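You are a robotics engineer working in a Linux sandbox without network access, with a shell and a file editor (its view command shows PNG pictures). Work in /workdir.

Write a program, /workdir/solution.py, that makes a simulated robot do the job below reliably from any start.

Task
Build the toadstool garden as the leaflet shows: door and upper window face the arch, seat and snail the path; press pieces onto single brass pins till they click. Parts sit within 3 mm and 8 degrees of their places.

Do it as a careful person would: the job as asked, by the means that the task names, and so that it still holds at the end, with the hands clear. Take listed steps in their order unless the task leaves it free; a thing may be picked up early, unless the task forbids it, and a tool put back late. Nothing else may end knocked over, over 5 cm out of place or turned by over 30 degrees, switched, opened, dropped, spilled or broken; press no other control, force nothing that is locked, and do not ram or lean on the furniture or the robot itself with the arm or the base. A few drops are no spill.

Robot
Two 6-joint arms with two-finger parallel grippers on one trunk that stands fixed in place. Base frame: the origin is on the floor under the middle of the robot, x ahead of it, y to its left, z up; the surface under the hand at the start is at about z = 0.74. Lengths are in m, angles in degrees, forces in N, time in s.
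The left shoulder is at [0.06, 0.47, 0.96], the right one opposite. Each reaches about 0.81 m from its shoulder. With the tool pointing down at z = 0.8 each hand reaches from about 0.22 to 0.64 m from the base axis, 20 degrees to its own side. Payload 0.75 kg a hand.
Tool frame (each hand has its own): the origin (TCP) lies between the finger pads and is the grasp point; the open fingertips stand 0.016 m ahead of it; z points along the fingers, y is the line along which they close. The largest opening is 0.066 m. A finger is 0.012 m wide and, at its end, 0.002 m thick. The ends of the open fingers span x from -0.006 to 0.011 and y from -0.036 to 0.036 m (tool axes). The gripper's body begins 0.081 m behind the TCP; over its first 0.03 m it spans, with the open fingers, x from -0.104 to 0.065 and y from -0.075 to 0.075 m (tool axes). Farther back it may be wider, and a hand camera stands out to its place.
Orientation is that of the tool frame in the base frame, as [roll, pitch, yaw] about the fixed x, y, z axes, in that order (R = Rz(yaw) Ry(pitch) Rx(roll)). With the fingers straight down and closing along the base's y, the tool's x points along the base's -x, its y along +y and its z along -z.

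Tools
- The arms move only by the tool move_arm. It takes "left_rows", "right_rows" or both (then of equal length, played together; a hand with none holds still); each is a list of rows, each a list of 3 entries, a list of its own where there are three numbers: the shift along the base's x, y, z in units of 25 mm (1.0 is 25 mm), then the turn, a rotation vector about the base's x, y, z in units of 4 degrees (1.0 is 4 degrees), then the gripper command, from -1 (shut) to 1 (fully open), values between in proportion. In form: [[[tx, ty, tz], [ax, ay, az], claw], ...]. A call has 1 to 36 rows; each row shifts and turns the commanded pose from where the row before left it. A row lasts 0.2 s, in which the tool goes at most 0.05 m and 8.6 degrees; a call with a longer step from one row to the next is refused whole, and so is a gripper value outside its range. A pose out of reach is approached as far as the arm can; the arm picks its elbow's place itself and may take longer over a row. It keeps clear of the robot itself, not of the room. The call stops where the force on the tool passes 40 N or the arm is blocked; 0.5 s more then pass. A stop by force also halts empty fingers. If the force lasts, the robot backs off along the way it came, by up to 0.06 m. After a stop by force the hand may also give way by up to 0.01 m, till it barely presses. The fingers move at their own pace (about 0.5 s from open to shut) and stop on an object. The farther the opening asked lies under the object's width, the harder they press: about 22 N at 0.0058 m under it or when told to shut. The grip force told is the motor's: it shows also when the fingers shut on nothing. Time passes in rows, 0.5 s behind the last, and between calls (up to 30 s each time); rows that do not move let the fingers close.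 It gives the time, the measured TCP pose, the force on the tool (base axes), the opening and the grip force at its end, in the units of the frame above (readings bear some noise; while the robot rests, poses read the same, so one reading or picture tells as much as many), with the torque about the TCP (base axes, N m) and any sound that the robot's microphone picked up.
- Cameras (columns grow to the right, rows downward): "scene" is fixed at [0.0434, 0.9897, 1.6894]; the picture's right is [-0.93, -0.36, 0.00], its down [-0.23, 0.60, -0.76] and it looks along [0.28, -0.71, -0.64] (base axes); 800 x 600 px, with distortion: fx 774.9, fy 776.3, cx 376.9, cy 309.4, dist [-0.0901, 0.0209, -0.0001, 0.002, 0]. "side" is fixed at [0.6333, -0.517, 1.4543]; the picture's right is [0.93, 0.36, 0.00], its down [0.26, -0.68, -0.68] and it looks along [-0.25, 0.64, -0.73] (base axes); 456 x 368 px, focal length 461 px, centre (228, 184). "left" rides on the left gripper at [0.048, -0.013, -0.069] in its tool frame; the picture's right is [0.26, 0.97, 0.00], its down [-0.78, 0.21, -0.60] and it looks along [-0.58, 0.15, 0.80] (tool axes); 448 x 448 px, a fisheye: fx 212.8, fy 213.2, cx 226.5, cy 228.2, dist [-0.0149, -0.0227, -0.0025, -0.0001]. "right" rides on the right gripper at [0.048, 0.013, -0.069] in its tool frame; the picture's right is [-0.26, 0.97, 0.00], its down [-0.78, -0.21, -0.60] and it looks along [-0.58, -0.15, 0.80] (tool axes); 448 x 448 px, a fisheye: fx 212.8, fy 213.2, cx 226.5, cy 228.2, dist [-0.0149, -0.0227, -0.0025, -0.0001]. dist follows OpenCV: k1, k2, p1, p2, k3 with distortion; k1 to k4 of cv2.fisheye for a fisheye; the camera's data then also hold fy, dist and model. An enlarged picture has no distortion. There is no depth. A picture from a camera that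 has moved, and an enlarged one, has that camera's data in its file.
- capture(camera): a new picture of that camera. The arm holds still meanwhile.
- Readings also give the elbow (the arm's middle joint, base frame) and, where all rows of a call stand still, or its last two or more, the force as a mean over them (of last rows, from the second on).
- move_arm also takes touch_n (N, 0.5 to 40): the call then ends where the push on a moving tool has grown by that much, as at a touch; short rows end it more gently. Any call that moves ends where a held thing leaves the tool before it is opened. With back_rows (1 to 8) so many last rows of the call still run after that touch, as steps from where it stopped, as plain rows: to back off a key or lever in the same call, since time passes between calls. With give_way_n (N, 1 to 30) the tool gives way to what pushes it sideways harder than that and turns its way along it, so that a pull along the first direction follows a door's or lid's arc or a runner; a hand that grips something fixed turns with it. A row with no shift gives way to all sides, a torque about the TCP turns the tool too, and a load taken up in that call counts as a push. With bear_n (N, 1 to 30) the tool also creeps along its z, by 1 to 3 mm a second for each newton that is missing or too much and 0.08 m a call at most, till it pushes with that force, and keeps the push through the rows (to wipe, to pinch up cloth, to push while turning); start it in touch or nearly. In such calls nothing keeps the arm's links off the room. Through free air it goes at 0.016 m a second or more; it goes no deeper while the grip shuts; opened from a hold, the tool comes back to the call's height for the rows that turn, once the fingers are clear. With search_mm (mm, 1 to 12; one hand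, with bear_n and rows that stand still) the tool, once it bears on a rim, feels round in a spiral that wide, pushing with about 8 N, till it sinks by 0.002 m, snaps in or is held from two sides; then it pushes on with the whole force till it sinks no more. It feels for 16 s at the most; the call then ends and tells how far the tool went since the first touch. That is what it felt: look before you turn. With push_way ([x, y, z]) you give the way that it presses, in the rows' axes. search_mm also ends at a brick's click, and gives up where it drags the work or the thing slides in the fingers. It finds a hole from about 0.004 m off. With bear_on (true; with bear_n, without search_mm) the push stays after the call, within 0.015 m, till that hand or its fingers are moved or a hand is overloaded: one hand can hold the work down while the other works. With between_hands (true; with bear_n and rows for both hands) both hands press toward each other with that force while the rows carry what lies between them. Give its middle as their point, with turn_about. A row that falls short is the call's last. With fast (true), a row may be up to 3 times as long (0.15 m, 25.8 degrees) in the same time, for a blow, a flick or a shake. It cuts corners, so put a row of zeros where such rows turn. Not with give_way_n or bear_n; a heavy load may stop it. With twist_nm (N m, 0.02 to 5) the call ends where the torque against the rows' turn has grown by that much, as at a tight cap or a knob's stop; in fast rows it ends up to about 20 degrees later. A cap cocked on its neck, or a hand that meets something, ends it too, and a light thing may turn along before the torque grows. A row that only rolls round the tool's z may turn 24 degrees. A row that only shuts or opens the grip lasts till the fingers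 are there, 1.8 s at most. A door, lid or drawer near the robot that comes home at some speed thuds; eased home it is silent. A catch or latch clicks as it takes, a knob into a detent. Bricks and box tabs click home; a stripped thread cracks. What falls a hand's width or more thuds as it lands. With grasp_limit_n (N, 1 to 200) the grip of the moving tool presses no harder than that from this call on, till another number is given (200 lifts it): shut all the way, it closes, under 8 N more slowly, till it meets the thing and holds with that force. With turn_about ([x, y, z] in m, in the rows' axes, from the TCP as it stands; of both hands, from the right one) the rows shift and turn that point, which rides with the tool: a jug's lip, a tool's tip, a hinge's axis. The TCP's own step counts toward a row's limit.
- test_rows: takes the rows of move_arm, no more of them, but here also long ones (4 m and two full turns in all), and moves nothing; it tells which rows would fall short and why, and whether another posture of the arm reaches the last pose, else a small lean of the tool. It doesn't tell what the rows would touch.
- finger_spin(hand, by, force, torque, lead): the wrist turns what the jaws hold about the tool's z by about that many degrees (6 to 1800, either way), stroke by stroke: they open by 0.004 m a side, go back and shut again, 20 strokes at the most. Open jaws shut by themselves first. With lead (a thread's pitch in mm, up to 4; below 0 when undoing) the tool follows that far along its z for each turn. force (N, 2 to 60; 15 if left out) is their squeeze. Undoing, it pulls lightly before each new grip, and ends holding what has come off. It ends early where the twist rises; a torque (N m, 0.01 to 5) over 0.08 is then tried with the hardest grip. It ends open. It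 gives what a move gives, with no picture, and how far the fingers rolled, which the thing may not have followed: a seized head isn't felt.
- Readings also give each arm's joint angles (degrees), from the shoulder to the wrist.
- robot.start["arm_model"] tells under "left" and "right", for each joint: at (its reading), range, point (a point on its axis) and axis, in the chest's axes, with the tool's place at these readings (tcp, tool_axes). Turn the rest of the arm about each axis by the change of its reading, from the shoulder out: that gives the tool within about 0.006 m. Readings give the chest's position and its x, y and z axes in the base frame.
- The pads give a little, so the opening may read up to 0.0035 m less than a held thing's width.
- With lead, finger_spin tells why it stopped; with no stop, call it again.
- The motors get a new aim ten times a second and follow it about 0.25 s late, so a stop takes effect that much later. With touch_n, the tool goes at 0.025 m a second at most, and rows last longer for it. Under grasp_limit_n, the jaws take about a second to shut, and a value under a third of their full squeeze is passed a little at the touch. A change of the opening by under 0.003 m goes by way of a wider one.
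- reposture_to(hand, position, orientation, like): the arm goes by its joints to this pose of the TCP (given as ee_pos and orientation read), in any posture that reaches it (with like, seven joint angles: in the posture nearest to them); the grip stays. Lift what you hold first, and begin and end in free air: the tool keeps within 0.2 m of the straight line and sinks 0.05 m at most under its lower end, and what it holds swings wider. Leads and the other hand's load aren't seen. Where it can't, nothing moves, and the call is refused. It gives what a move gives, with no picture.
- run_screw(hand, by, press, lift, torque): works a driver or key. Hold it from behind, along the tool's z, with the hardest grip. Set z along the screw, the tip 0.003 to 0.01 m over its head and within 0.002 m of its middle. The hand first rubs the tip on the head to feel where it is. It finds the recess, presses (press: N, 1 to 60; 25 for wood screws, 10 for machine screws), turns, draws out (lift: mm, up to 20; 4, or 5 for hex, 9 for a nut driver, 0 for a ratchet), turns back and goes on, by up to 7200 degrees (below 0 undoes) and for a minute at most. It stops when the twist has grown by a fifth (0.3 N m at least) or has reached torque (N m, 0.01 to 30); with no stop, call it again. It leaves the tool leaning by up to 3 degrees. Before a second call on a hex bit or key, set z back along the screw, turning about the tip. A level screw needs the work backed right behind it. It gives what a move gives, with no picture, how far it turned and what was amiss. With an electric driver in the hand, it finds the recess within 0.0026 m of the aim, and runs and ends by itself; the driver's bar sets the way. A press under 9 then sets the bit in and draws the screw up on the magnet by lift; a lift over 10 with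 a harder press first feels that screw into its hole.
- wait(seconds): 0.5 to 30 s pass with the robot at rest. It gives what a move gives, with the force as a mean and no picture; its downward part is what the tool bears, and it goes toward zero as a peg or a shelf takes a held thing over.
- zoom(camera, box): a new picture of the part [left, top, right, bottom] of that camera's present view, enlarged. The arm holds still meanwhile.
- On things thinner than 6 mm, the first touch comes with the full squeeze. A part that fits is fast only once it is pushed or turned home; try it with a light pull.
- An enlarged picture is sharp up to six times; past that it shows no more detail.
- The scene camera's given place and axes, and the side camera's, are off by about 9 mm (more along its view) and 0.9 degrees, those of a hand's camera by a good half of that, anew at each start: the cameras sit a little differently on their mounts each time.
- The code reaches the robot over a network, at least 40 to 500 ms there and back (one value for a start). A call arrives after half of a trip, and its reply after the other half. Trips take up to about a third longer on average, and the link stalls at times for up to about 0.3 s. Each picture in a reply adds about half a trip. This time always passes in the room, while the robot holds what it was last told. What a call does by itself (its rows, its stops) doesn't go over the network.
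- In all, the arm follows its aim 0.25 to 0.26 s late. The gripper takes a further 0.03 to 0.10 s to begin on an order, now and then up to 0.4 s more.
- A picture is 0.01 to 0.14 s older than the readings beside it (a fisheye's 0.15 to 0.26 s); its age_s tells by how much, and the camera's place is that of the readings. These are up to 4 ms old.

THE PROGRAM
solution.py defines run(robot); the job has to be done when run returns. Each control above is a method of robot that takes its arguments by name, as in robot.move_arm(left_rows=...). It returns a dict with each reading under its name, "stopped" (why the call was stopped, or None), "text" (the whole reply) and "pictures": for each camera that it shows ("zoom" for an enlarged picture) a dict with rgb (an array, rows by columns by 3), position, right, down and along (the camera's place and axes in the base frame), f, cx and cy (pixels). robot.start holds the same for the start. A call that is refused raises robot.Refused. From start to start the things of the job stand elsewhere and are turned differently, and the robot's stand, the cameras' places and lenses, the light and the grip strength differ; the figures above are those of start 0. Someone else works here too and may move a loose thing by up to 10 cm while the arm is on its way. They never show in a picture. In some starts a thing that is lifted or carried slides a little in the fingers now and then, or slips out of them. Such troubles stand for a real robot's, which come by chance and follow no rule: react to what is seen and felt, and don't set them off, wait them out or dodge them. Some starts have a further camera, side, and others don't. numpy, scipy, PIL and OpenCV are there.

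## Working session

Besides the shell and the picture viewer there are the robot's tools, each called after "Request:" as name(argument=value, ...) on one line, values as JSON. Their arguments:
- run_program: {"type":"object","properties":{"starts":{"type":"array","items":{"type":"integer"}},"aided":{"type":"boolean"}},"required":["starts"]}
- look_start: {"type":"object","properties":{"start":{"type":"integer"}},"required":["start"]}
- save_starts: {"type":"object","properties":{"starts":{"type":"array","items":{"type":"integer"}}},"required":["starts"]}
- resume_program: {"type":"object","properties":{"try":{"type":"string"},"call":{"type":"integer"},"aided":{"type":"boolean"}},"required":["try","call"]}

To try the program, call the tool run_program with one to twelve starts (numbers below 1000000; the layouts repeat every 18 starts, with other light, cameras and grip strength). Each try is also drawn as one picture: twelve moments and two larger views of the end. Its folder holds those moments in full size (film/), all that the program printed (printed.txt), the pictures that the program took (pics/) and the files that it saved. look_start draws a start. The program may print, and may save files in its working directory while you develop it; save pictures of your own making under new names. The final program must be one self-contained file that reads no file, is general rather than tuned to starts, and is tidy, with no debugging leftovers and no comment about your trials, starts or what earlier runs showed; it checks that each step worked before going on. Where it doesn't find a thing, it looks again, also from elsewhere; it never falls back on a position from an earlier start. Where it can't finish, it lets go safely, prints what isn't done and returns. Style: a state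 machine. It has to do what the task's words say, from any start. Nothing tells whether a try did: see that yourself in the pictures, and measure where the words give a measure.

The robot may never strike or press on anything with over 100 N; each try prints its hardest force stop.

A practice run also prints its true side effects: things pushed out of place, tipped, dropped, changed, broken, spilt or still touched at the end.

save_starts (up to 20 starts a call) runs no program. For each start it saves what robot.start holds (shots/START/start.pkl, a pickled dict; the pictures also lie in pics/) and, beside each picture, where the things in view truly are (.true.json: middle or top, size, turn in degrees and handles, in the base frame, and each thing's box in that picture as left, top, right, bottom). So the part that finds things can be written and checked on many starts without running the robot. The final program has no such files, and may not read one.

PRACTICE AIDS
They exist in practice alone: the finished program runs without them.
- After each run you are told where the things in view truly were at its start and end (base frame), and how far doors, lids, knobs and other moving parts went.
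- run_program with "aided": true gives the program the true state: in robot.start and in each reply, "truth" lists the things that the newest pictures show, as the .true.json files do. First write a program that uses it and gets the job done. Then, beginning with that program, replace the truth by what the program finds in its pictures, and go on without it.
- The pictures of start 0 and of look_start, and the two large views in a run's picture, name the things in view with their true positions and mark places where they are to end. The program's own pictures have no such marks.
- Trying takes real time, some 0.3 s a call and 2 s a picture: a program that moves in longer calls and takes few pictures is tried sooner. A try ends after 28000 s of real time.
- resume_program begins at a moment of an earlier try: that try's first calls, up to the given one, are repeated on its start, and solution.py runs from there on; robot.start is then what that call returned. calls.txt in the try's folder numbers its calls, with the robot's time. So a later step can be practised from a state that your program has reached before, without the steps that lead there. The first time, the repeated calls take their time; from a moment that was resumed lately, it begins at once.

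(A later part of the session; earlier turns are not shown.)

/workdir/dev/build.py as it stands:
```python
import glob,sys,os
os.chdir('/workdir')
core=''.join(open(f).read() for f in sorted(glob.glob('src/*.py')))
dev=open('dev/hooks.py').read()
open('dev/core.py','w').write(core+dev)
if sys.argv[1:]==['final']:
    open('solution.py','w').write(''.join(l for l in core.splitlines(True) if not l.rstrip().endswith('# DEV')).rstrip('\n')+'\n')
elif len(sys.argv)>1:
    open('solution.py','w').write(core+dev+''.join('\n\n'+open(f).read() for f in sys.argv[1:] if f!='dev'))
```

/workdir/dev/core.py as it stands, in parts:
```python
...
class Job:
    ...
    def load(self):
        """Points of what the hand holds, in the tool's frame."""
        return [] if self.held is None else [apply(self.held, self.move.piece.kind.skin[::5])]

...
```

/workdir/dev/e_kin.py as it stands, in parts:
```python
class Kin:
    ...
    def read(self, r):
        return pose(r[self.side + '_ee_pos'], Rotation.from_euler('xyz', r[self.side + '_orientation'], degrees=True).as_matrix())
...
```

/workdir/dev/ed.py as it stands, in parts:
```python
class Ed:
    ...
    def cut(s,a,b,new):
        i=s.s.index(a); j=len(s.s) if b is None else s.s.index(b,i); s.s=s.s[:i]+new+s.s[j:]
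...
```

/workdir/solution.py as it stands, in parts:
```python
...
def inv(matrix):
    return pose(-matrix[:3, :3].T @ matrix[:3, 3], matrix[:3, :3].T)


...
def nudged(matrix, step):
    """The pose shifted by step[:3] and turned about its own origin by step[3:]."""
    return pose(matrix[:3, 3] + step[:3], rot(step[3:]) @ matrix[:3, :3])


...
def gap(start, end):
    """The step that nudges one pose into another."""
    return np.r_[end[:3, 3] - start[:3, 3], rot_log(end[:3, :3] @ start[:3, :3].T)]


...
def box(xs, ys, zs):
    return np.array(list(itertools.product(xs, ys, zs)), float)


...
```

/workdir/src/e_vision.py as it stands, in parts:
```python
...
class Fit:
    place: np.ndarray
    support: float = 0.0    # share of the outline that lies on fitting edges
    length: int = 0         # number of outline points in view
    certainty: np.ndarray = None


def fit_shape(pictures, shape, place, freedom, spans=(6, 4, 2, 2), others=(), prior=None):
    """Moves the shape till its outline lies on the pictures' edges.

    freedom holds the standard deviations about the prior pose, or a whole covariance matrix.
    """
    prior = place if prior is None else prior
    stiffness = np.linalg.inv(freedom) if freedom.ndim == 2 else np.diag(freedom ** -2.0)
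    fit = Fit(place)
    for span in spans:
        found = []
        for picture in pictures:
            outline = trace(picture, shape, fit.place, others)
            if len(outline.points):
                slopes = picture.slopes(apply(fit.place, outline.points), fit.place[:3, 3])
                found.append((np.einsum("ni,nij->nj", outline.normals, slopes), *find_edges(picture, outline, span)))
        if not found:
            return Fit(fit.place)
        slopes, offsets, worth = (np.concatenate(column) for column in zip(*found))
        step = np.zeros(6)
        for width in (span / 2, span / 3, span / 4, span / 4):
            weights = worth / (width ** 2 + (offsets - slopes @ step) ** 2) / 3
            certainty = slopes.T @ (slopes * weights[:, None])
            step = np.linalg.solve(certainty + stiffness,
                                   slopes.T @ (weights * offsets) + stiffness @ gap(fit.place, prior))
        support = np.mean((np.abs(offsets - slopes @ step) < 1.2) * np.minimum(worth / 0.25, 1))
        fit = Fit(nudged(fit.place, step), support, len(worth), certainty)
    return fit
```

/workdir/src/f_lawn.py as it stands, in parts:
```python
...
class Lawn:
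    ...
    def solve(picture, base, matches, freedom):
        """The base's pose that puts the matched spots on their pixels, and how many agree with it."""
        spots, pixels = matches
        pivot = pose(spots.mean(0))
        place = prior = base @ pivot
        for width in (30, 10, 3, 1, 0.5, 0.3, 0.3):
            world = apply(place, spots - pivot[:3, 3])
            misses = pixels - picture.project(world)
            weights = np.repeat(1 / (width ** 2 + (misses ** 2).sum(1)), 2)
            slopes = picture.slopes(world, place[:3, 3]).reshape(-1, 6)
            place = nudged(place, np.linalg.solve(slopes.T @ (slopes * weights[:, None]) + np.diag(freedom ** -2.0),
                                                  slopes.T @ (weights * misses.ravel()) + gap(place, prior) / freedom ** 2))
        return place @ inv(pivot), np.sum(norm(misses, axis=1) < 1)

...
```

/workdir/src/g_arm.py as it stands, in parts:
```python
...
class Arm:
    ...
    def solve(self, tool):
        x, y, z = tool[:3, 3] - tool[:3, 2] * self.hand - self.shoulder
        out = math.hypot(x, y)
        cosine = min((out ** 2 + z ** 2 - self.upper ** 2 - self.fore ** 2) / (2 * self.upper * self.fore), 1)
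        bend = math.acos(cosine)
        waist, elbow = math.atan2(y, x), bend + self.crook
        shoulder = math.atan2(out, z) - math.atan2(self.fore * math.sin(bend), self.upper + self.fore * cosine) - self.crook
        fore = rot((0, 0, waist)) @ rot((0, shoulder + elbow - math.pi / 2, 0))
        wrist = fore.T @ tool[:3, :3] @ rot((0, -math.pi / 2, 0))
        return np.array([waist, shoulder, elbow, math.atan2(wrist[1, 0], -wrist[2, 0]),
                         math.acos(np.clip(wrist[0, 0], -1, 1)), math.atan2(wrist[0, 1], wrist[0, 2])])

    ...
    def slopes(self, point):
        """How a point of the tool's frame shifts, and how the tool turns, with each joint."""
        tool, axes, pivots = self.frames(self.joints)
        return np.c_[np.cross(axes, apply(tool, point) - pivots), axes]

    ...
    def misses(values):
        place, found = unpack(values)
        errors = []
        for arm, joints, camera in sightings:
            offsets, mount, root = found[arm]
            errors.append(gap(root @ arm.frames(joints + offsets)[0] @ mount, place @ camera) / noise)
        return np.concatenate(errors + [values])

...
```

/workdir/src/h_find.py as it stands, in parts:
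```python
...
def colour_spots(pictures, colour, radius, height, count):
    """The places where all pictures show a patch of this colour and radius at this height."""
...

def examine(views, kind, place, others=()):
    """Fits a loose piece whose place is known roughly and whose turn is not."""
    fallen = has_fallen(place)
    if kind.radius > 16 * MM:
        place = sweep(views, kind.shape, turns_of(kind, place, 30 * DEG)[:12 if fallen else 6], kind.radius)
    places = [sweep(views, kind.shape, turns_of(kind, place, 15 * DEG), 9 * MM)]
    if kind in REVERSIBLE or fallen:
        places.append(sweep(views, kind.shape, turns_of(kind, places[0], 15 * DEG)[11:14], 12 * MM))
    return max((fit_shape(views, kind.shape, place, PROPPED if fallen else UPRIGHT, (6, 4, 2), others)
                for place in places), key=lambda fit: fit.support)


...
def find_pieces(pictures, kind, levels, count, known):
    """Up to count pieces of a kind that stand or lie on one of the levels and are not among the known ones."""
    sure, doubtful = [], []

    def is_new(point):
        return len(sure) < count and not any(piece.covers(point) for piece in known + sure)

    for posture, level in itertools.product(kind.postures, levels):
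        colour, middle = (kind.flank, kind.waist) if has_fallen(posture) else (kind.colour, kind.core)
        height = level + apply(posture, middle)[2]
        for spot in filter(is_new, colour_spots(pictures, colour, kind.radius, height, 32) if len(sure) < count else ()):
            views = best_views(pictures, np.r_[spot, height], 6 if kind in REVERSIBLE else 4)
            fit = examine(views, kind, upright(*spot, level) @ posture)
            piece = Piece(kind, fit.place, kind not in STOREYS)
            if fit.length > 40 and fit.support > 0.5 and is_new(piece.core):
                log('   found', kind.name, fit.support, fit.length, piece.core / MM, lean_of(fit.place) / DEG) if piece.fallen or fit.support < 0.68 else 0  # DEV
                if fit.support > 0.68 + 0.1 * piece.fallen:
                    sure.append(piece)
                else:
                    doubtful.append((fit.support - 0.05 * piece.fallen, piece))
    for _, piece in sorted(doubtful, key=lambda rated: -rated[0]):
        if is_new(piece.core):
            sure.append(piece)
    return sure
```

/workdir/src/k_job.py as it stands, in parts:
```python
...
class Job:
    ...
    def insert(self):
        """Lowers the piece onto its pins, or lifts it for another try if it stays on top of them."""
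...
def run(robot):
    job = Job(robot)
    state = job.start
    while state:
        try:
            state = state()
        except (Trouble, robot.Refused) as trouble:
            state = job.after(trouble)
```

```bash
cd /workdir; grep -n "\.certainty\|prior=" src/*.py | cut -c1-140; for n in 310 321 322 611 659 763 1201; do sed -n ${n}p solution.py; done; grep -n "^class Picture" -A3 solution.py | head -1; grep -c '"""' solution.py
```

```text
src/e_vision.py:183:def fit_shape(pictures, shape, place, freedom, spans=(6, 4, 2, 2), others=(), prior=None):
              ("brown", np.r_[box((-8.9, 8.9), (-27.3, -27.9), (1, 25.9)), box((-3.4, 3.4), (-27.8, -28.5), (1, 28.8))]),
            [("red", lathe([(45.2, 0), (47, 4), (45, 10), (40.4, 17), (33.6, 24), (23.4, 30), (15, 33), (9, 35)], sides=40)),
             ("beige", lathe([(10.8, 34), (10.05, 53.2)])), ("brass", lathe([(2.4, 53.2), (2.4, 60.8), (1.2, 62)], sides=12))],
        keypoints, descriptors = cv2.SIFT_create(2500, contrastThreshold=0.02).detectAndCompute(grey, mask.astype(np.uint8))
                                                  slopes.T @ (weights * misses.ravel()) + gap(place, prior) / freedom ** 2))
        shoulder = math.atan2(out, z) - math.atan2(self.fore * math.sin(bend), self.upper + self.fore * cosine) - self.crook
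        for spot in filter(is_new, colour_spots(pictures, colour, kind.radius, height, 32) if len(sure) < count else ()):
397:class Picture:
125
```

```bash
cd /workdir; python - <<'E'
import sys,glob,re; sys.path.insert(0,'dev')
from ed import Ed
with Ed('src/e_vision.py') as e:
    e("    certainty: np.ndarray = None\n","")
    e(", others=(), prior=None):",", others=()):")
    e("about the prior pose, or","about the given pose, or")
    e("    prior = place if prior is None else prior\n","")
    e("stiffness @ gap(fit.place, prior))","stiffness @ gap(fit.place, place))")
    e("support, len(worth), certainty)","support, len(worth))")
with Ed('src/d_kit.py') as e:
    e("""np.r_[box((-8.9, 8.9), (-27.3, -27.9), (1, 25.9)), box(""","""np.r_[box((-8.9, 8.9), (-27.3, -27.9), (1, 25.9)),
                              box(""")
    e("(15, 33), (9, 35)], sides=40)),","(15, 33), (9, 35)],\n                           sides=40)),")
    e("""(10.05, 53.2)])), ("brass",""","""(10.05, 53.2)])),\n             ("brass",""")
with Ed('src/f_lawn.py') as e:
    e("        keypoints, descriptors = cv2.SIFT_create(2500, contrastThreshold=0.02).detect","        sift = cv2.SIFT_create(2500, contrastThreshold=0.02)\n        keypoints, descriptors = sift.detect")
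    e.cut("            place = nudged(place, np.linalg.solve(slopes.T","        return place @ inv(pivot)","""            stiffness = slopes.T @ (slopes * weights[:, None]) + np.diag(freedom ** -2.0)
            pull = slopes.T @ (weights * misses.ravel()) + gap(place, prior) / freedom ** 2
            place = nudged(place, np.linalg.solve(stiffness, pull))
""")
with Ed('src/g_arm.py') as e:
    e("""        waist, elbow = math.atan2(y, x), bend + self.crook
        shoulder = math.atan2(out, z) - math.atan2(self.fore * math.sin(bend), self.upper + self.fore * cosine) - self.crook
""","""        inner = math.atan2(self.fore * math.sin(bend), self.upper + self.fore * cosine)
        waist, shoulder, elbow = math.atan2(y, x), math.atan2(out, z) - inner - self.crook, bend + self.crook
""")
with Ed('src/h_find.py') as e:
    e("""        colour, middle = (kind.flank""","""        if len(sure) >= count:
            break
        colour, middle = (kind.flank""")
    e("colour_spots(pictures, colour, kind.radius, height, 32) if len(sure) < count else ()):","colour_spots(pictures, colour, kind.radius, height, 32)):")
with Ed('src/k_job.py') as e:
    e("except (Trouble, robot.Refused) as trouble:","except (Trouble, robot.Refused, ValueError, cv2.error) as trouble:")
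for f in glob.glob('src/*.py'):
    s=open(f).read().rstrip('\n')+'\n\n\n'; open(f,'w').write(s)
E
python dev/build.py final; awk 'length>120{print FILENAME": "FNR": "length}' solution.py; python -c "
import re;s=open('/workdir/solution.py').read();print(re.findall(r'\n\n\n\n',s)); print(re.findall(r'.*[^\n]\n\n?(?:def|class) .*',s)[:20])"; cd dev; python plan2.py "[(26,88)]" | tail -3 | cut -c1-300; grep -n "#" ../solution.py | cut -d: -f2- | sed 's/.*# //' | grep -v "^---" | tr '\n' '|'
```

```text
['\n\n\n\n']
['# ---------------------------------------------------------------- geometry\n\ndef rot(vector):', '# ---------------------------------------------------------------- shapes\n\nclass Solid:', '@dataclass\nclass Grip:', '@dataclass(eq=False)\nclass Slot:', '# ---------------------------------------------------------------- pictures\n\ndef colour_space(rgb):', '@dataclass\nclass Outline:', '@dataclass\nclass Fit:', '# ---------------------------------------------------------------- the lawn as a ruler\n\ndef green_patches(picture, height):', '@dataclass(eq=False)\nclass Piece:', '@dataclass(eq=False)\nclass Grasp:', '@functools.cache\ndef grasps_of(kind, arms):', '@dataclass\nclass Move:']
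88 [(0.6, True), (0.8, True)] 19 19 fen>9@3 sea>7@6 wel>7@8 13s
The base's frame lies in the middle of the lawn, with y from the arch to the ring.|Each colour in shade and in full light, as seen by a camera that shows the grass as GRASS.|at the pads|how far off these headings the hand may come|how much of that is left once the pads have turned the piece by shutting|these fit their pins the wrong way round too|in the shape's frame|share of the outline that lies on fitting edges|number of outline points in view|from the shoulder to the wrist|friction lets a command lead its joint by this|N m per radian|the middle of the pads in the tool's frame|A finger's sections: (z, inner y, outer y, least x, greatest x) in the tool's frame, shut.|the maps of the table begin here|known to be so even when the garden has grown|rail|hand camera|housing on the other side|from a fallen piece's own axis|between the open fingers and the piece|as the fingers come down|once they have shut|the place on the base, if the move ends there|Calibration views: towards the shoulder, across, distance; then turn, slant, dip and roll in degrees.|Where to aim beside a pin, try after try.|fingers that are nearer than this hold nothing|slot: the piece's pose on the base|the arm that is out; the other is parked|the move under way|the piece's pose in the tool's frame|surveys since a piece was last picked up|things may have changed since the last survey|
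```

```bash
cd /workdir; python - <<'E'
import glob,re
for f in glob.glob('src/*.py'):
    s=open(f).read(); open(f,'w').write(re.sub(r'\n{4,}','\n\n\n',s.lstrip('\n')))
E
python dev/build.py final; python -c "
import re;s=open('/workdir/solution.py').read();print(re.findall(r'\n\n\n\n',s))"; python -c "import solution" && rm -rf __pycache__; md5sum solution.py; cp solution.py backup/final_a.py
```

```text
[]
a29c3f9d5e999bf09603d013253493f7  solution.py
```

Request:
run_program(starts=[96,97,98,99,100,101,102,103,104])

```text
start 96: the program ran to its end; ended at 1361 s after 1008 calls; force stops 0; side effects: none; picture: runs/027_start96/film.png
truly, at the start (base frame, m): garden base middle [0.482, 0.062, 0.753], turned -90.0 degrees; picket fence middle [0.336, -0.148, 0.755], turned -14.0 degrees; picket fence middle [0.403, -0.162, 0.755], turned 48.0 degrees; picket fence middle [0.64, 0.05, 0.755], turned -79.0 degrees; picket fence middle [0.355, 0.013, 0.755], turned 127.0 degrees; rose arch middle [0.487, -0.122, 0.768], turned -84.0 degrees; blue garden seat middle [0.498, -0.191, 0.755], turned 101.0 degrees; orange snail middle [0.366, 0.075, 0.756], turned -85.0 degrees; battery tea light middle [0.416, 0.321, 0.757], turned -167.0 degrees; lower cottage storey middle [0.383, 0.245, 0.763], turned -58.0 degrees; upper cottage storey middle [0.512, 0.319, 0.767], turned -101.0 degrees; red cottage roof middle [0.622, 0.26, 0.771], turned -178.0 degrees; stone well middle [0.372, -0.097, 0.75], turned -59.0 degrees; tiny yellow toadstool middle [0.611, -0.159, 0.758], turned 107.0 degrees; tiny purple toadstool middle [0.661, -0.195, 0.758], turned -87.0 degrees; tiny orange toadstool middle [0.64, -0.044, 0.758], turned -56.0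 degrees
truly, at the end (base frame, m): garden base middle [0.479, 0.059, 0.753], turned -89.0 degrees; picket fence middle [0.445, -0.047, 0.773], turned 1.0 degrees; picket fence middle [0.409, 0.003, 0.773], turned 92.0 degrees; picket fence middle [0.408, 0.114, 0.773], turned -89.0 degrees; picket fence middle [0.442, 0.165, 0.773], turned -179.0 degrees; rose arch middle [0.409, 0.059, 0.786], turned -89.0 degrees; blue garden seat middle [0.446, 0.026, 0.773], turned -180.0 degrees; orange snail middle [0.498, -0.037, 0.774], turned -88.0 degrees; battery tea light middle [0.511, 0.06, 0.775], turned 72.0 degrees; lower cottage storey middle [0.511, 0.06, 0.781], turned -89.0 degrees; upper cottage storey middle [0.511, 0.06, 0.824], turned -89.0 degrees; red cottage roof middle [0.511, 0.06, 0.872], turned 169.0 degrees; stone well middle [0.446, -0.014, 0.768], turned 16.0 degrees; tiny yellow toadstool middle [0.488, 0.131, 0.776], turned -134.0 degrees; tiny purple toadstool middle [0.442, 0.129, 0.776], turned -75.0 degrees; tiny orange toadstool middle [0.488, 0.004, 0.776], turned -25.0 degrees
trouble: the purple toadstool does not go into its place
the garden is built

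start 97: the program ran to its end; ended at 1111 s after 840 calls; force stops 0; side effects: none; picture: runs/027_start97/film.png
truly, at the start (base frame, m): garden base middle [0.482, 0.012, 0.753], turned -90.0 degrees; picket fence middle [0.605, -0.177, 0.755], turned -84.0 degrees; picket fence middle [0.467, -0.247, 0.755], turned 20.0 degrees; picket fence middle [0.605, -0.087, 0.755], turned 75.0 degrees; picket fence middle [0.306, -0.216, 0.755], turned 129.0 degrees; rose arch middle [0.53, -0.147, 0.768], turned -81.0 degrees; blue garden seat middle [0.549, -0.281, 0.755], turned -93.0 degrees; orange snail middle [0.426, -0.14, 0.756], turned -137.0 degrees; battery tea light middle [0.49, 0.208, 0.757], turned 59.0 degrees; lower cottage storey middle [0.344, 0.015, 0.763], turned 16.0 degrees; upper cottage storey middle [0.365, 0.211, 0.767], turned 139.0 degrees; red cottage roof middle [0.603, 0.258, 0.771], turned 4.0 degrees; stone well middle [0.391, -0.205, 0.75], turned -54.0 degrees; tiny yellow toadstool middle [0.344, -0.08, 0.758], turned -178.0 degrees; tiny purple toadstool middle [0.544, -0.223, 0.758], turned -116.0 degrees; tiny orange toadstool middle [0.607, 0.026, 0.758], turned 13.0 degrees
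truly, at the end (base frame, m): garden base middle [0.48, 0.011, 0.753], turned -89.0 degrees; picket fence middle [0.443, 0.117, 0.773], turned 1.0 degrees; picket fence middle [0.41, -0.045, 0.773], turned 91.0 degrees; picket fence middle [0.408, 0.065, 0.773], turned 90.0 degrees; picket fence middle [0.445, -0.095, 0.773], turned 1.0 degrees; rose arch middle [0.409, 0.01, 0.786], turned -89.0 degrees; blue garden seat middle [0.447, -0.023, 0.773], turned -180.0 degrees; orange snail middle [0.498, -0.085, 0.774], turned -90.0 degrees; battery tea light middle [0.512, 0.011, 0.775], turned 74.0 degrees; lower cottage storey middle [0.511, 0.011, 0.781], turned -88.0 degrees; upper cottage storey middle [0.511, 0.012, 0.824], turned -89.0 degrees; red cottage roof middle [0.511, 0.012, 0.872], turned -40.0 degrees; stone well middle [0.447, -0.062, 0.768], turned -12.0 degrees; tiny yellow toadstool middle [0.489, 0.083, 0.776], turned -145.0 degrees; tiny purple toadstool middle [0.443, 0.081, 0.776], turned -175.0 degrees; tiny orange toadstool middle [0.489, -0.044, 0.776], turned 76.0 degrees
the garden is built

start 98: the program ran to its end; ended at 1115 s after 744 calls; force stops 0; side effects: none; picture: runs/027_start98/film.png
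truly, at the start (base frame, m): garden base middle [0.47, -0.099, 0.753], turned -89.0 degrees; picket fence middle [0.542, -0.284, 0.755], turned -153.0 degrees; picket fence middle [0.605, -0.135, 0.755], turned -176.0 degrees; picket fence middle [0.68, -0.268, 0.755], turned 84.0 degrees; picket fence middle [0.723, -0.301, 0.755], turned -50.0 degrees; rose arch middle [0.594, -0.203, 0.768], turned -75.0 degrees; blue garden seat middle [0.586, -0.341, 0.755], turned -130.0 degrees; orange snail middle [0.486, -0.277, 0.756], turned 51.0 degrees; battery tea light middle [0.292, 0.161, 0.757], turned -133.0 degrees; lower cottage storey middle [0.397, 0.143, 0.763], turned -67.0 degrees; upper cottage storey middle [0.485, 0.142, 0.767], turned -110.0 degrees; red cottage roof middle [0.585, 0.13, 0.771], turned -92.0 degrees; stone well middle [0.357, -0.252, 0.75], turned -85.0 degrees; tiny yellow toadstool middle [0.427, -0.266, 0.758], turned -28.0 degrees; tiny purple toadstool middle [0.326, -0.172, 0.758], turned -133.0 degrees; tiny orange toadstool middle [0.282, -0.25, 0.758], turned 111.0 degrees
truly, at the end (base frame, m): garden base middle [0.47, -0.099, 0.753], turned -89.0 degrees; picket fence middle [0.435, -0.206, 0.773], turned -179.0 degrees; picket fence middle [0.398, -0.046, 0.773], turned -89.0 degrees; picket fence middle [0.432, 0.006, 0.773], turned 3.0 degrees; picket fence middle [0.4, -0.155, 0.773], turned -89.0 degrees; rose arch middle [0.399, -0.101, 0.786], turned -89.0 degrees; blue garden seat middle [0.437, -0.133, 0.773], turned -179.0 degrees; orange snail middle [0.489, -0.195, 0.774], turned -89.0 degrees; battery tea light middle [0.502, -0.099, 0.775], turned -103.0 degrees; lower cottage storey middle [0.502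, -0.098, 0.781], turned -88.0 degrees; upper cottage storey middle [0.502, -0.097, 0.824], turned -87.0 degrees; red cottage roof middle [0.503, -0.097, 0.872], turned -153.0 degrees; stone well middle [0.437, -0.173, 0.768], turned -36.0 degrees; tiny yellow toadstool middle [0.479, -0.027, 0.776], turned -78.0 degrees; tiny purple toadstool middle [0.433, -0.03, 0.776], turned -92.0 degrees; tiny orange toadstool middle [0.479, -0.154, 0.776], turned -42.0 degrees
the garden is built

start 99: the program ran to its end; ended at 1148 s after 934 calls; force stops 0; side effects: none; picture: runs/027_start99/film.png
truly, at the start (base frame, m): garden base middle [0.487, 0.029, 0.753], turned -91.0 degrees; picket fence middle [0.636, -0.174, 0.755], turned 133.0 degrees; picket fence middle [0.666, -0.268, 0.755], turned -4.0 degrees; picket fence middle [0.572, -0.173, 0.755], turned 78.0 degrees; picket fence middle [0.295, -0.042, 0.755], turned -167.0 degrees; rose arch middle [0.52, -0.203, 0.768], turned -97.0 degrees; blue garden seat middle [0.317, -0.089, 0.755], turned 160.0 degrees; orange snail middle [0.352, -0.029, 0.756], turned 7.0 degrees; battery tea light middle [0.311, 0.178, 0.757], turned -77.0 degrees; lower cottage storey middle [0.392, 0.223, 0.763], turned -172.0 degrees; upper cottage storey middle [0.648, 0.039, 0.767], turned -15.0 degrees; red cottage roof middle [0.603, 0.245, 0.771], turned 165.0 degrees; stone well middle [0.433, -0.233, 0.75], turned -1.0 degrees; tiny yellow toadstool middle [0.404, -0.18, 0.758], turned -163.0 degrees; tiny purple toadstool middle [0.355, -0.261, 0.758], turned -136.0 degrees; tiny orange toadstool middle [0.282, 0.115, 0.758], turned 80.0 degrees
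truly, at the end (base frame, m): garden base middle [0.487, 0.029, 0.753], turned -91.0 degrees; picket fence middle [0.452, 0.135, 0.773], turned 0.0 degrees; picket fence middle [0.417, 0.085, 0.773], turned 89.0 degrees; picket fence middle [0.415, -0.026, 0.773], turned 89.0 degrees; picket fence middle [0.449, -0.077, 0.773], turned 179.0 degrees; rose arch middle [0.416, 0.029, 0.786], turned -91.0 degrees; blue garden seat middle [0.453, -0.004, 0.773], turned 179.0 degrees; orange snail middle [0.502, -0.068, 0.774], turned -91.0 degrees; battery tea light middle [0.519, 0.029, 0.775], turned -4.0 degrees; lower cottage storey middle [0.52, 0.028, 0.781], turned -91.0 degrees; upper cottage storey middle [0.519, 0.029, 0.824], turned -93.0 degrees; red cottage roof middle [0.519, 0.029, 0.872], turned 120.0 degrees; stone well middle [0.452, -0.044, 0.768], turned 17.0 degrees; tiny yellow toadstool middle [0.498, 0.1, 0.776], turned -120.0 degrees; tiny purple toadstool middle [0.452, 0.099, 0.776], turned -122.0 degrees; tiny orange toadstool middle [0.494, -0.027, 0.776], turned -159.0 degrees
trouble: the lower storey is not where it was
the garden is built

start 100: the program ran to its end; ended at 1187 s after 785 calls; force stops 0; side effects: none; picture: runs/027_start100/film.png
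truly, at the start (base frame, m): garden base middle [0.482, -0.088, 0.753], turned -90.0 degrees; picket fence middle [0.509, -0.318, 0.755], turned -105.0 degrees; picket fence middle [0.423, -0.258, 0.755], turned 13.0 degrees; picket fence middle [0.32, -0.272, 0.755], turned -53.0 degrees; picket fence middle [0.605, -0.162, 0.755], turned 128.0 degrees; rose arch middle [0.546, -0.304, 0.768], turned -91.0 degrees; blue garden seat middle [0.594, -0.345, 0.755], turned 129.0 degrees; orange snail middle [0.292, -0.003, 0.756], turned 14.0 degrees; battery tea light middle [0.326, -0.069, 0.757], turned 159.0 degrees; lower cottage storey middle [0.389, 0.119, 0.763], turned -83.0 degrees; upper cottage storey middle [0.482, 0.116, 0.767], turned -98.0 degrees; red cottage roof middle [0.587, 0.139, 0.771], turned -88.0 degrees; stone well middle [0.276, 0.054, 0.75], turned 3.0 degrees; tiny yellow toadstool middle [0.274, -0.141, 0.758], turned 120.0 degrees; tiny purple toadstool middle [0.291, -0.198, 0.758], turned 33.0 degrees; tiny orange toadstool middle [0.326, -0.336, 0.758], turned 174.0 degrees
truly, at the end (base frame, m): garden base middle [0.482, -0.088, 0.753], turned -90.0 degrees; picket fence middle [0.411, -0.143, 0.773], turned -90.0 degrees; picket fence middle [0.411, -0.033, 0.773], turned 90.0 degrees; picket fence middle [0.445, -0.194, 0.773], turned 180.0 degrees; picket fence middle [0.446, 0.018, 0.773], turned 180.0 degrees; rose arch middle [0.411, -0.088, 0.786], turned -90.0 degrees; blue garden seat middle [0.449, -0.121, 0.773], turned 180.0 degrees; orange snail middle [0.499, -0.185, 0.774], turned -91.0 degrees; battery tea light middle [0.514, -0.088, 0.775], turned 112.0 degrees; lower cottage storey middle [0.514, -0.087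, 0.781], turned -90.0 degrees; upper cottage storey middle [0.514, -0.088, 0.824], turned -91.0 degrees; red cottage roof middle [0.514, -0.088, 0.872], turned -135.0 degrees; stone well middle [0.448, -0.161, 0.768], turned -55.0 degrees; tiny yellow toadstool middle [0.492, -0.016, 0.776], turned 61.0 degrees; tiny purple toadstool middle [0.446, -0.018, 0.776], turned 17.0 degrees; tiny orange toadstool middle [0.49, -0.143, 0.776], turned 111.0 degrees
trouble: the yellow toadstool is not where it was
the garden is built

start 101: the program ran to its end; ended at 1321 s after 806 calls; force stops 0; side effects: none; picture: runs/027_start101/film.png
truly, at the start (base frame, m): garden base middle [0.482, 0.112, 0.753], turned -90.0 degrees; picket fence middle [0.583, -0.14, 0.755], turned -18.0 degrees; picket fence middle [0.6, 0.216, 0.755], turned -100.0 degrees; picket fence middle [0.488, -0.123, 0.755], turned 110.0 degrees; picket fence middle [0.638, 0.105, 0.755], turned 90.0 degrees; rose arch middle [0.557, -0.076, 0.768], turned -79.0 degrees; blue garden seat middle [0.653, -0.074, 0.755], turned -179.0 degrees; orange snail middle [0.438, -0.055, 0.756], turned 91.0 degrees; battery tea light middle [0.286, 0.133, 0.757], turned -168.0 degrees; lower cottage storey middle [0.412, 0.32, 0.763], turned -73.0 degrees; upper cottage storey middle [0.533, 0.307, 0.767], turned -98.0 degrees; red cottage roof middle [0.653, 0.315, 0.771], turned -86.0 degrees; stone well middle [0.289, 0.06, 0.75], turned 59.0 degrees; tiny yellow toadstool middle [0.308, -0.043, 0.758], turned 88.0 degrees; tiny purple toadstool middle [0.363, 0.064, 0.758], turned 83.0 degrees; tiny orange toadstool middle [0.297, 0.202, 0.758], turned -56.0 degrees
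truly, at the end (base frame, m): garden base middle [0.482, 0.112, 0.753], turned -90.0 degrees; picket fence middle [0.446, 0.006, 0.773], turned -1.0 degrees; picket fence middle [0.41, 0.167, 0.773], turned -90.0 degrees; picket fence middle [0.411, 0.057, 0.773], turned 89.0 degrees; picket fence middle [0.446, 0.218, 0.773], turned 0.0 degrees; rose arch middle [0.411, 0.113, 0.786], turned -91.0 degrees; blue garden seat middle [0.449, 0.08, 0.773], turned 179.0 degrees; orange snail middle [0.499, 0.016, 0.774], turned -91.0 degrees; battery tea light middle [0.513, 0.112, 0.775], turned -50.0 degrees; lower cottage storey middle [0.514, 0.112, 0.781], turned -90.0 degrees; upper cottage storey middle [0.514, 0.112, 0.824], turned -89.0 degrees; red cottage roof middle [0.513, 0.112, 0.872], turned -115.0 degrees; stone well middle [0.448, 0.039, 0.768], turned 113.0 degrees; tiny yellow toadstool middle [0.492, 0.184, 0.776], turned 133.0 degrees; tiny purple toadstool middle [0.446, 0.182, 0.776], turned -4.0 degrees; tiny orange toadstool middle [0.49, 0.057, 0.776], turned 31.0 degrees
trouble: the arm was stopped: stopped in row 11 (left hand): the held thing left the tool; the commanded pose is now the measured one
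the garden is built

start 102: the program ran to its end; ended at 1137 s after 829 calls; force stops 0; side effects: none; picture: runs/027_start102/film.png
truly, at the start (base frame, m): garden base middle [0.512, -0.039, 0.753], turned -86.0 degrees; picket fence middle [0.687, -0.158, 0.755], turned 135.0 degrees; picket fence middle [0.519, -0.221, 0.755], turned -40.0 degrees; picket fence middle [0.57, -0.284, 0.755], turned -33.0 degrees; picket fence middle [0.355, -0.192, 0.755], turned -116.0 degrees; rose arch middle [0.569, -0.214, 0.768], turned -82.0 degrees; blue garden seat middle [0.421, -0.29, 0.755], turned -148.0 degrees; orange snail middle [0.343, -0.271, 0.756], turned 111.0 degrees; battery tea light middle [0.425, 0.218, 0.757], turned -106.0 degrees; lower cottage storey middle [0.44, 0.142, 0.763], turned -81.0 degrees; upper cottage storey middle [0.539, 0.192, 0.767], turned -115.0 degrees; red cottage roof middle [0.643, 0.173, 0.771], turned -85.0 degrees; stone well middle [0.343, -0.117, 0.75], turned -141.0 degrees; tiny yellow toadstool middle [0.618, -0.207, 0.758], turned -145.0 degrees; tiny purple toadstool middle [0.416, -0.222, 0.758], turned -105.0 degrees; tiny orange toadstool middle [0.664, -0.049, 0.758], turned 140.0 degrees
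truly, at the end (base frame, m): garden base middle [0.512, -0.039, 0.753], turned -86.0 degrees; picket fence middle [0.468, 0.064, 0.773], turned -176.0 degrees; picket fence middle [0.437, 0.011, 0.773], turned 94.0 degrees; picket fence middle [0.483, -0.148, 0.773], turned 3.0 degrees; picket fence middle [0.445, -0.099, 0.773], turned -86.0 degrees; rose arch middle [0.441, -0.044, 0.786], turned -87.0 degrees; blue garden seat middle [0.481, -0.075, 0.773], turned -177.0 degrees; orange snail middle [0.535, -0.135, 0.774], turned -86.0 degrees; battery tea light middle [0.544, -0.036, 0.775], turned 103.0 degrees; lower cottage storey middle [0.544, -0.036, 0.781], turned -85.0 degrees; upper cottage storey middle [0.544, -0.036, 0.824], turned -86.0 degrees; red cottage roof middle [0.544, -0.036, 0.872], turned -125.0 degrees; stone well middle [0.483, -0.115, 0.768], turned -140.0 degrees; tiny yellow toadstool middle [0.516, 0.033, 0.776], turned -127.0 degrees; tiny purple toadstool middle [0.471, 0.028, 0.776], turned 2.0 degrees; tiny orange toadstool middle [0.523, -0.094, 0.776], turned -159.0 degrees
trouble: the tea light is not where it was
the garden is built

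start 103: the program ran to its end; ended at 1005 s after 779 calls; force stops 0; side effects: none; picture: runs/027_start103/film.png
truly, at the start (base frame, m): garden base middle [0.479, -0.103, 0.753], turned -90.0 degrees; picket fence middle [0.516, -0.335, 0.755], turned -52.0 degrees; picket fence middle [0.355, -0.292, 0.755], turned -130.0 degrees; picket fence middle [0.621, -0.01, 0.755], turned 50.0 degrees; picket fence middle [0.623, -0.151, 0.755], turned 107.0 degrees; rose arch middle [0.616, -0.267, 0.768], turned -106.0 degrees; blue garden seat middle [0.756, -0.343, 0.755], turned -6.0 degrees; orange snail middle [0.61, -0.354, 0.756], turned -20.0 degrees; battery tea light middle [0.338, 0.018, 0.757], turned 7.0 degrees; lower cottage storey middle [0.405, 0.097, 0.763], turned -75.0 degrees; upper cottage storey middle [0.485, 0.142, 0.767], turned -110.0 degrees; red cottage roof middle [0.582, 0.112, 0.771], turned -90.0 degrees; stone well middle [0.298, -0.333, 0.75], turned 117.0 degrees; tiny yellow toadstool middle [0.278, -0.054, 0.758], turned -95.0 degrees; tiny purple toadstool middle [0.462, -0.305, 0.758], turned -178.0 degrees; tiny orange toadstool middle [0.278, -0.147, 0.758], turned -57.0 degrees
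truly, at the end (base frame, m): garden base middle [0.479, -0.103, 0.753], turned -90.0 degrees; picket fence middle [0.407, -0.158, 0.773], turned 90.0 degrees; picket fence middle [0.407, -0.048, 0.773], turned -90.0 degrees; picket fence middle [0.442, 0.003, 0.773], turned 0.0 degrees; picket fence middle [0.443, -0.209, 0.773], turned 180.0 degrees; rose arch middle [0.407, -0.103, 0.786], turned -90.0 degrees; blue garden seat middle [0.445, -0.136, 0.773], turned -179.0 degrees; orange snail middle [0.496, -0.199, 0.774], turned -90.0 degrees; battery tea light middle [0.51, -0.103, 0.775], turned -2.0 degrees; lower cottage storey middle [0.51, -0.102, 0.781], turned -89.0 degrees; upper cottage storey middle [0.509, -0.102, 0.824], turned -89.0 degrees; red cottage roof middle [0.509, -0.101, 0.872], turned -135.0 degrees; stone well middle [0.445, -0.176, 0.768], turned 172.0 degrees; tiny yellow toadstool middle [0.489, -0.031, 0.776], turned -158.0 degrees; tiny purple toadstool middle [0.443, -0.033, 0.776], turned -120.0 degrees; tiny orange toadstool middle [0.487, -0.158, 0.776], turned 114.0 degrees
the garden is built

start 104: the program ran to its end; ended at 1072 s after 800 calls; force stops 0; side effects: none; picture: runs/027_start104/film.png
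truly, at the start (base frame, m): garden base middle [0.482, -0.088, 0.753], turned -90.0 degrees; picket fence middle [0.309, -0.157, 0.755], turned 32.0 degrees; picket fence middle [0.291, -0.359, 0.755], turned -83.0 degrees; picket fence middle [0.327, -0.225, 0.755], turned 164.0 degrees; picket fence middle [0.576, -0.327, 0.755], turned 103.0 degrees; rose arch middle [0.52, -0.254, 0.768], turned -53.0 degrees; blue garden seat middle [0.448, -0.258, 0.755], turned 84.0 degrees; orange snail middle [0.621, -0.096, 0.756], turned -125.0 degrees; battery tea light middle [0.373, -0.292, 0.757], turned -99.0 degrees; lower cottage storey middle [0.318, 0.158, 0.763], turned 153.0 degrees; upper cottage storey middle [0.468, 0.104, 0.767], turned -108.0 degrees; red cottage roof middle [0.619, 0.131, 0.771], turned -90.0 degrees; stone well middle [0.628, -0.148, 0.75], turned 74.0 degrees; tiny yellow toadstool middle [0.607, -0.233, 0.758], turned -94.0 degrees; tiny purple toadstool middle [0.296, -0.105, 0.758], turned -156.0 degrees; tiny orange toadstool middle [0.289, -0.299, 0.758], turned 145.0 degrees
truly, at the end (base frame, m): garden base middle [0.482, -0.088, 0.753], turned -90.0 degrees; picket fence middle [0.411, -0.143, 0.773], turned 90.0 degrees; picket fence middle [0.446, 0.018, 0.773], turned 0.0 degrees; picket fence middle [0.411, -0.032, 0.773], turned -90.0 degrees; picket fence middle [0.446, -0.194, 0.773], turned 180.0 degrees; rose arch middle [0.41, -0.088, 0.786], turned 90.0 degrees; blue garden seat middle [0.449, -0.12, 0.773], turned 180.0 degrees; orange snail middle [0.499, -0.184, 0.774], turned -90.0 degrees; battery tea light middle [0.514, -0.088, 0.775], turned -24.0 degrees; lower cottage storey middle [0.513, -0.088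, 0.781], turned -89.0 degrees; upper cottage storey middle [0.514, -0.088, 0.824], turned -91.0 degrees; red cottage roof middle [0.514, -0.088, 0.872], turned -136.0 degrees; stone well middle [0.448, -0.161, 0.768], turned 135.0 degrees; tiny yellow toadstool middle [0.492, -0.016, 0.776], turned -93.0 degrees; tiny purple toadstool middle [0.446, -0.018, 0.776], turned 179.0 degrees; tiny orange toadstool middle [0.49, -0.143, 0.776], turned 80.0 degrees
trouble: the fingers missed the tree
the garden is built
```

```bash
cd /workdir; ls runs/027_start96 runs/027_start96/film; python -c "
from PIL import Image; import glob
for f in sorted(glob.glob('/workdir/runs/027_start96/film/*'))[-3:]+['/workdir/runs/027_start96/film.png']: print(f, Image.open(f).size)"; ls runs/027_start96/pics | tail -3; du -sh runs; df -h /workdir | tail -1
```

```text
runs/027_start96:
calls.txt
film
film.png
pics
printed.txt
solution.py

runs/027_start96/film:
00_0s.png
01_43s.png
02_95s.png
03_142s.png
04_231s.png
05_324s.png
06_496s.png
07_680s.png
08_840s.png
09_980s.png
10_1207s.png
11_1361s.png
/workdir/runs/027_start96/film/09_980s.png (640, 400)
/workdir/runs/027_start96/film/10_1207s.png (640, 400)
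/workdir/runs/027_start96/film/11_1361s.png (640, 400)
/workdir/runs/027_start96/film.png (1280, 1000)
981_zoom.png
996_zoom.json
996_zoom.png
6.1G	runs
/dev/vda        252G  8.0G   74G  10% /
```

View /workdir/runs/027_start96/film.png

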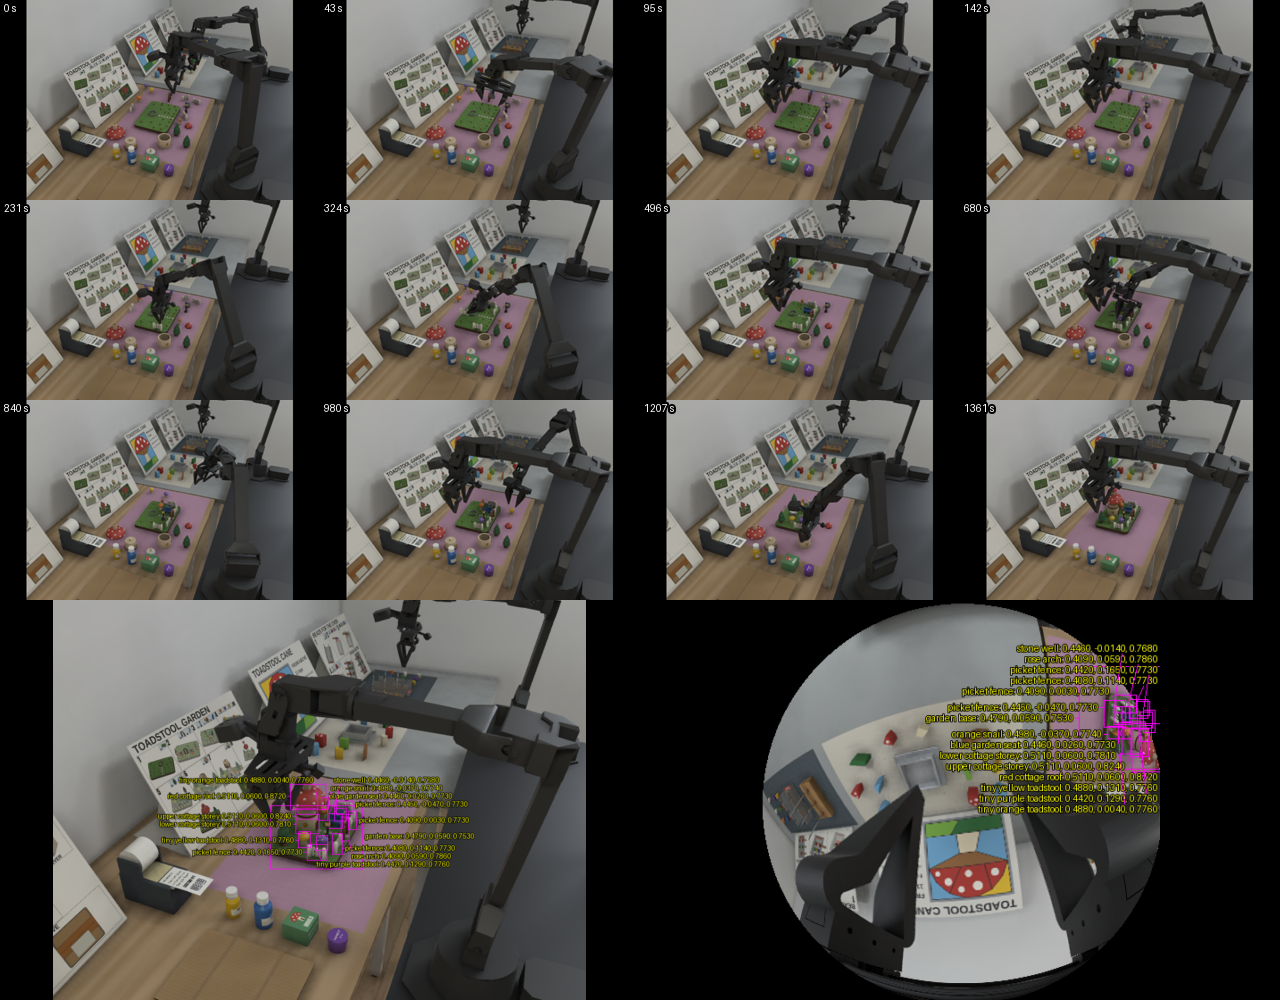

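```bash
cd /workdir; sed -n '500,503p' runs/027_start96/calls.txt | cut -c1-200; grep -c snap runs/027_start96/calls.txt; cat > dev/ends.py <<'E'
import glob,sys,cv2,numpy as np,json
ims=[]
for d in sorted(glob.glob(f'/workdir/runs/{int(sys.argv[1]):03d}_start*'),key=lambda d:int(d.split('_start')[1])):
    P=sorted(glob.glob(d+'/pics/*zoom.png'),key=lambda f:int(f.split('/')[-1].split('_')[0]))
    F=[json.load(open(f[:-3]+'json')) for f in P[-25:]]
    fs=[f.get('f') or f.get('focal') or f.get('fx') for f in F]; k=int(np.argmax(fs))
    k=max(i for i,f in enumerate(fs) if f>0.97*max(fs))
    col=[]
    for f in (P[-25:][k],P[-1]):
        im=cv2.resize(cv2.imread(f),(250,250),interpolation=cv2.INTER_AREA)[::-1,::-1].copy(); cv2.putText(im,d.split('_start')[1],(3,14),0,0.5,(0,255,255),1); col.append(im)
    ims.append(np.hstack(col))
while len(ims)%3: ims.append(ims[0]*0)
cv2.imwrite('/workdir/dev/v.png',np.vstack([np.hstack(ims[i:i+3]) for i in range(0,len(ims),3)]))
E
python dev/ends.py 27
```

```text
500 713.8 s zoom
501 715.5 s move_arm
502 716.5 s move_arm
503 717.4 s move_arm
0
```

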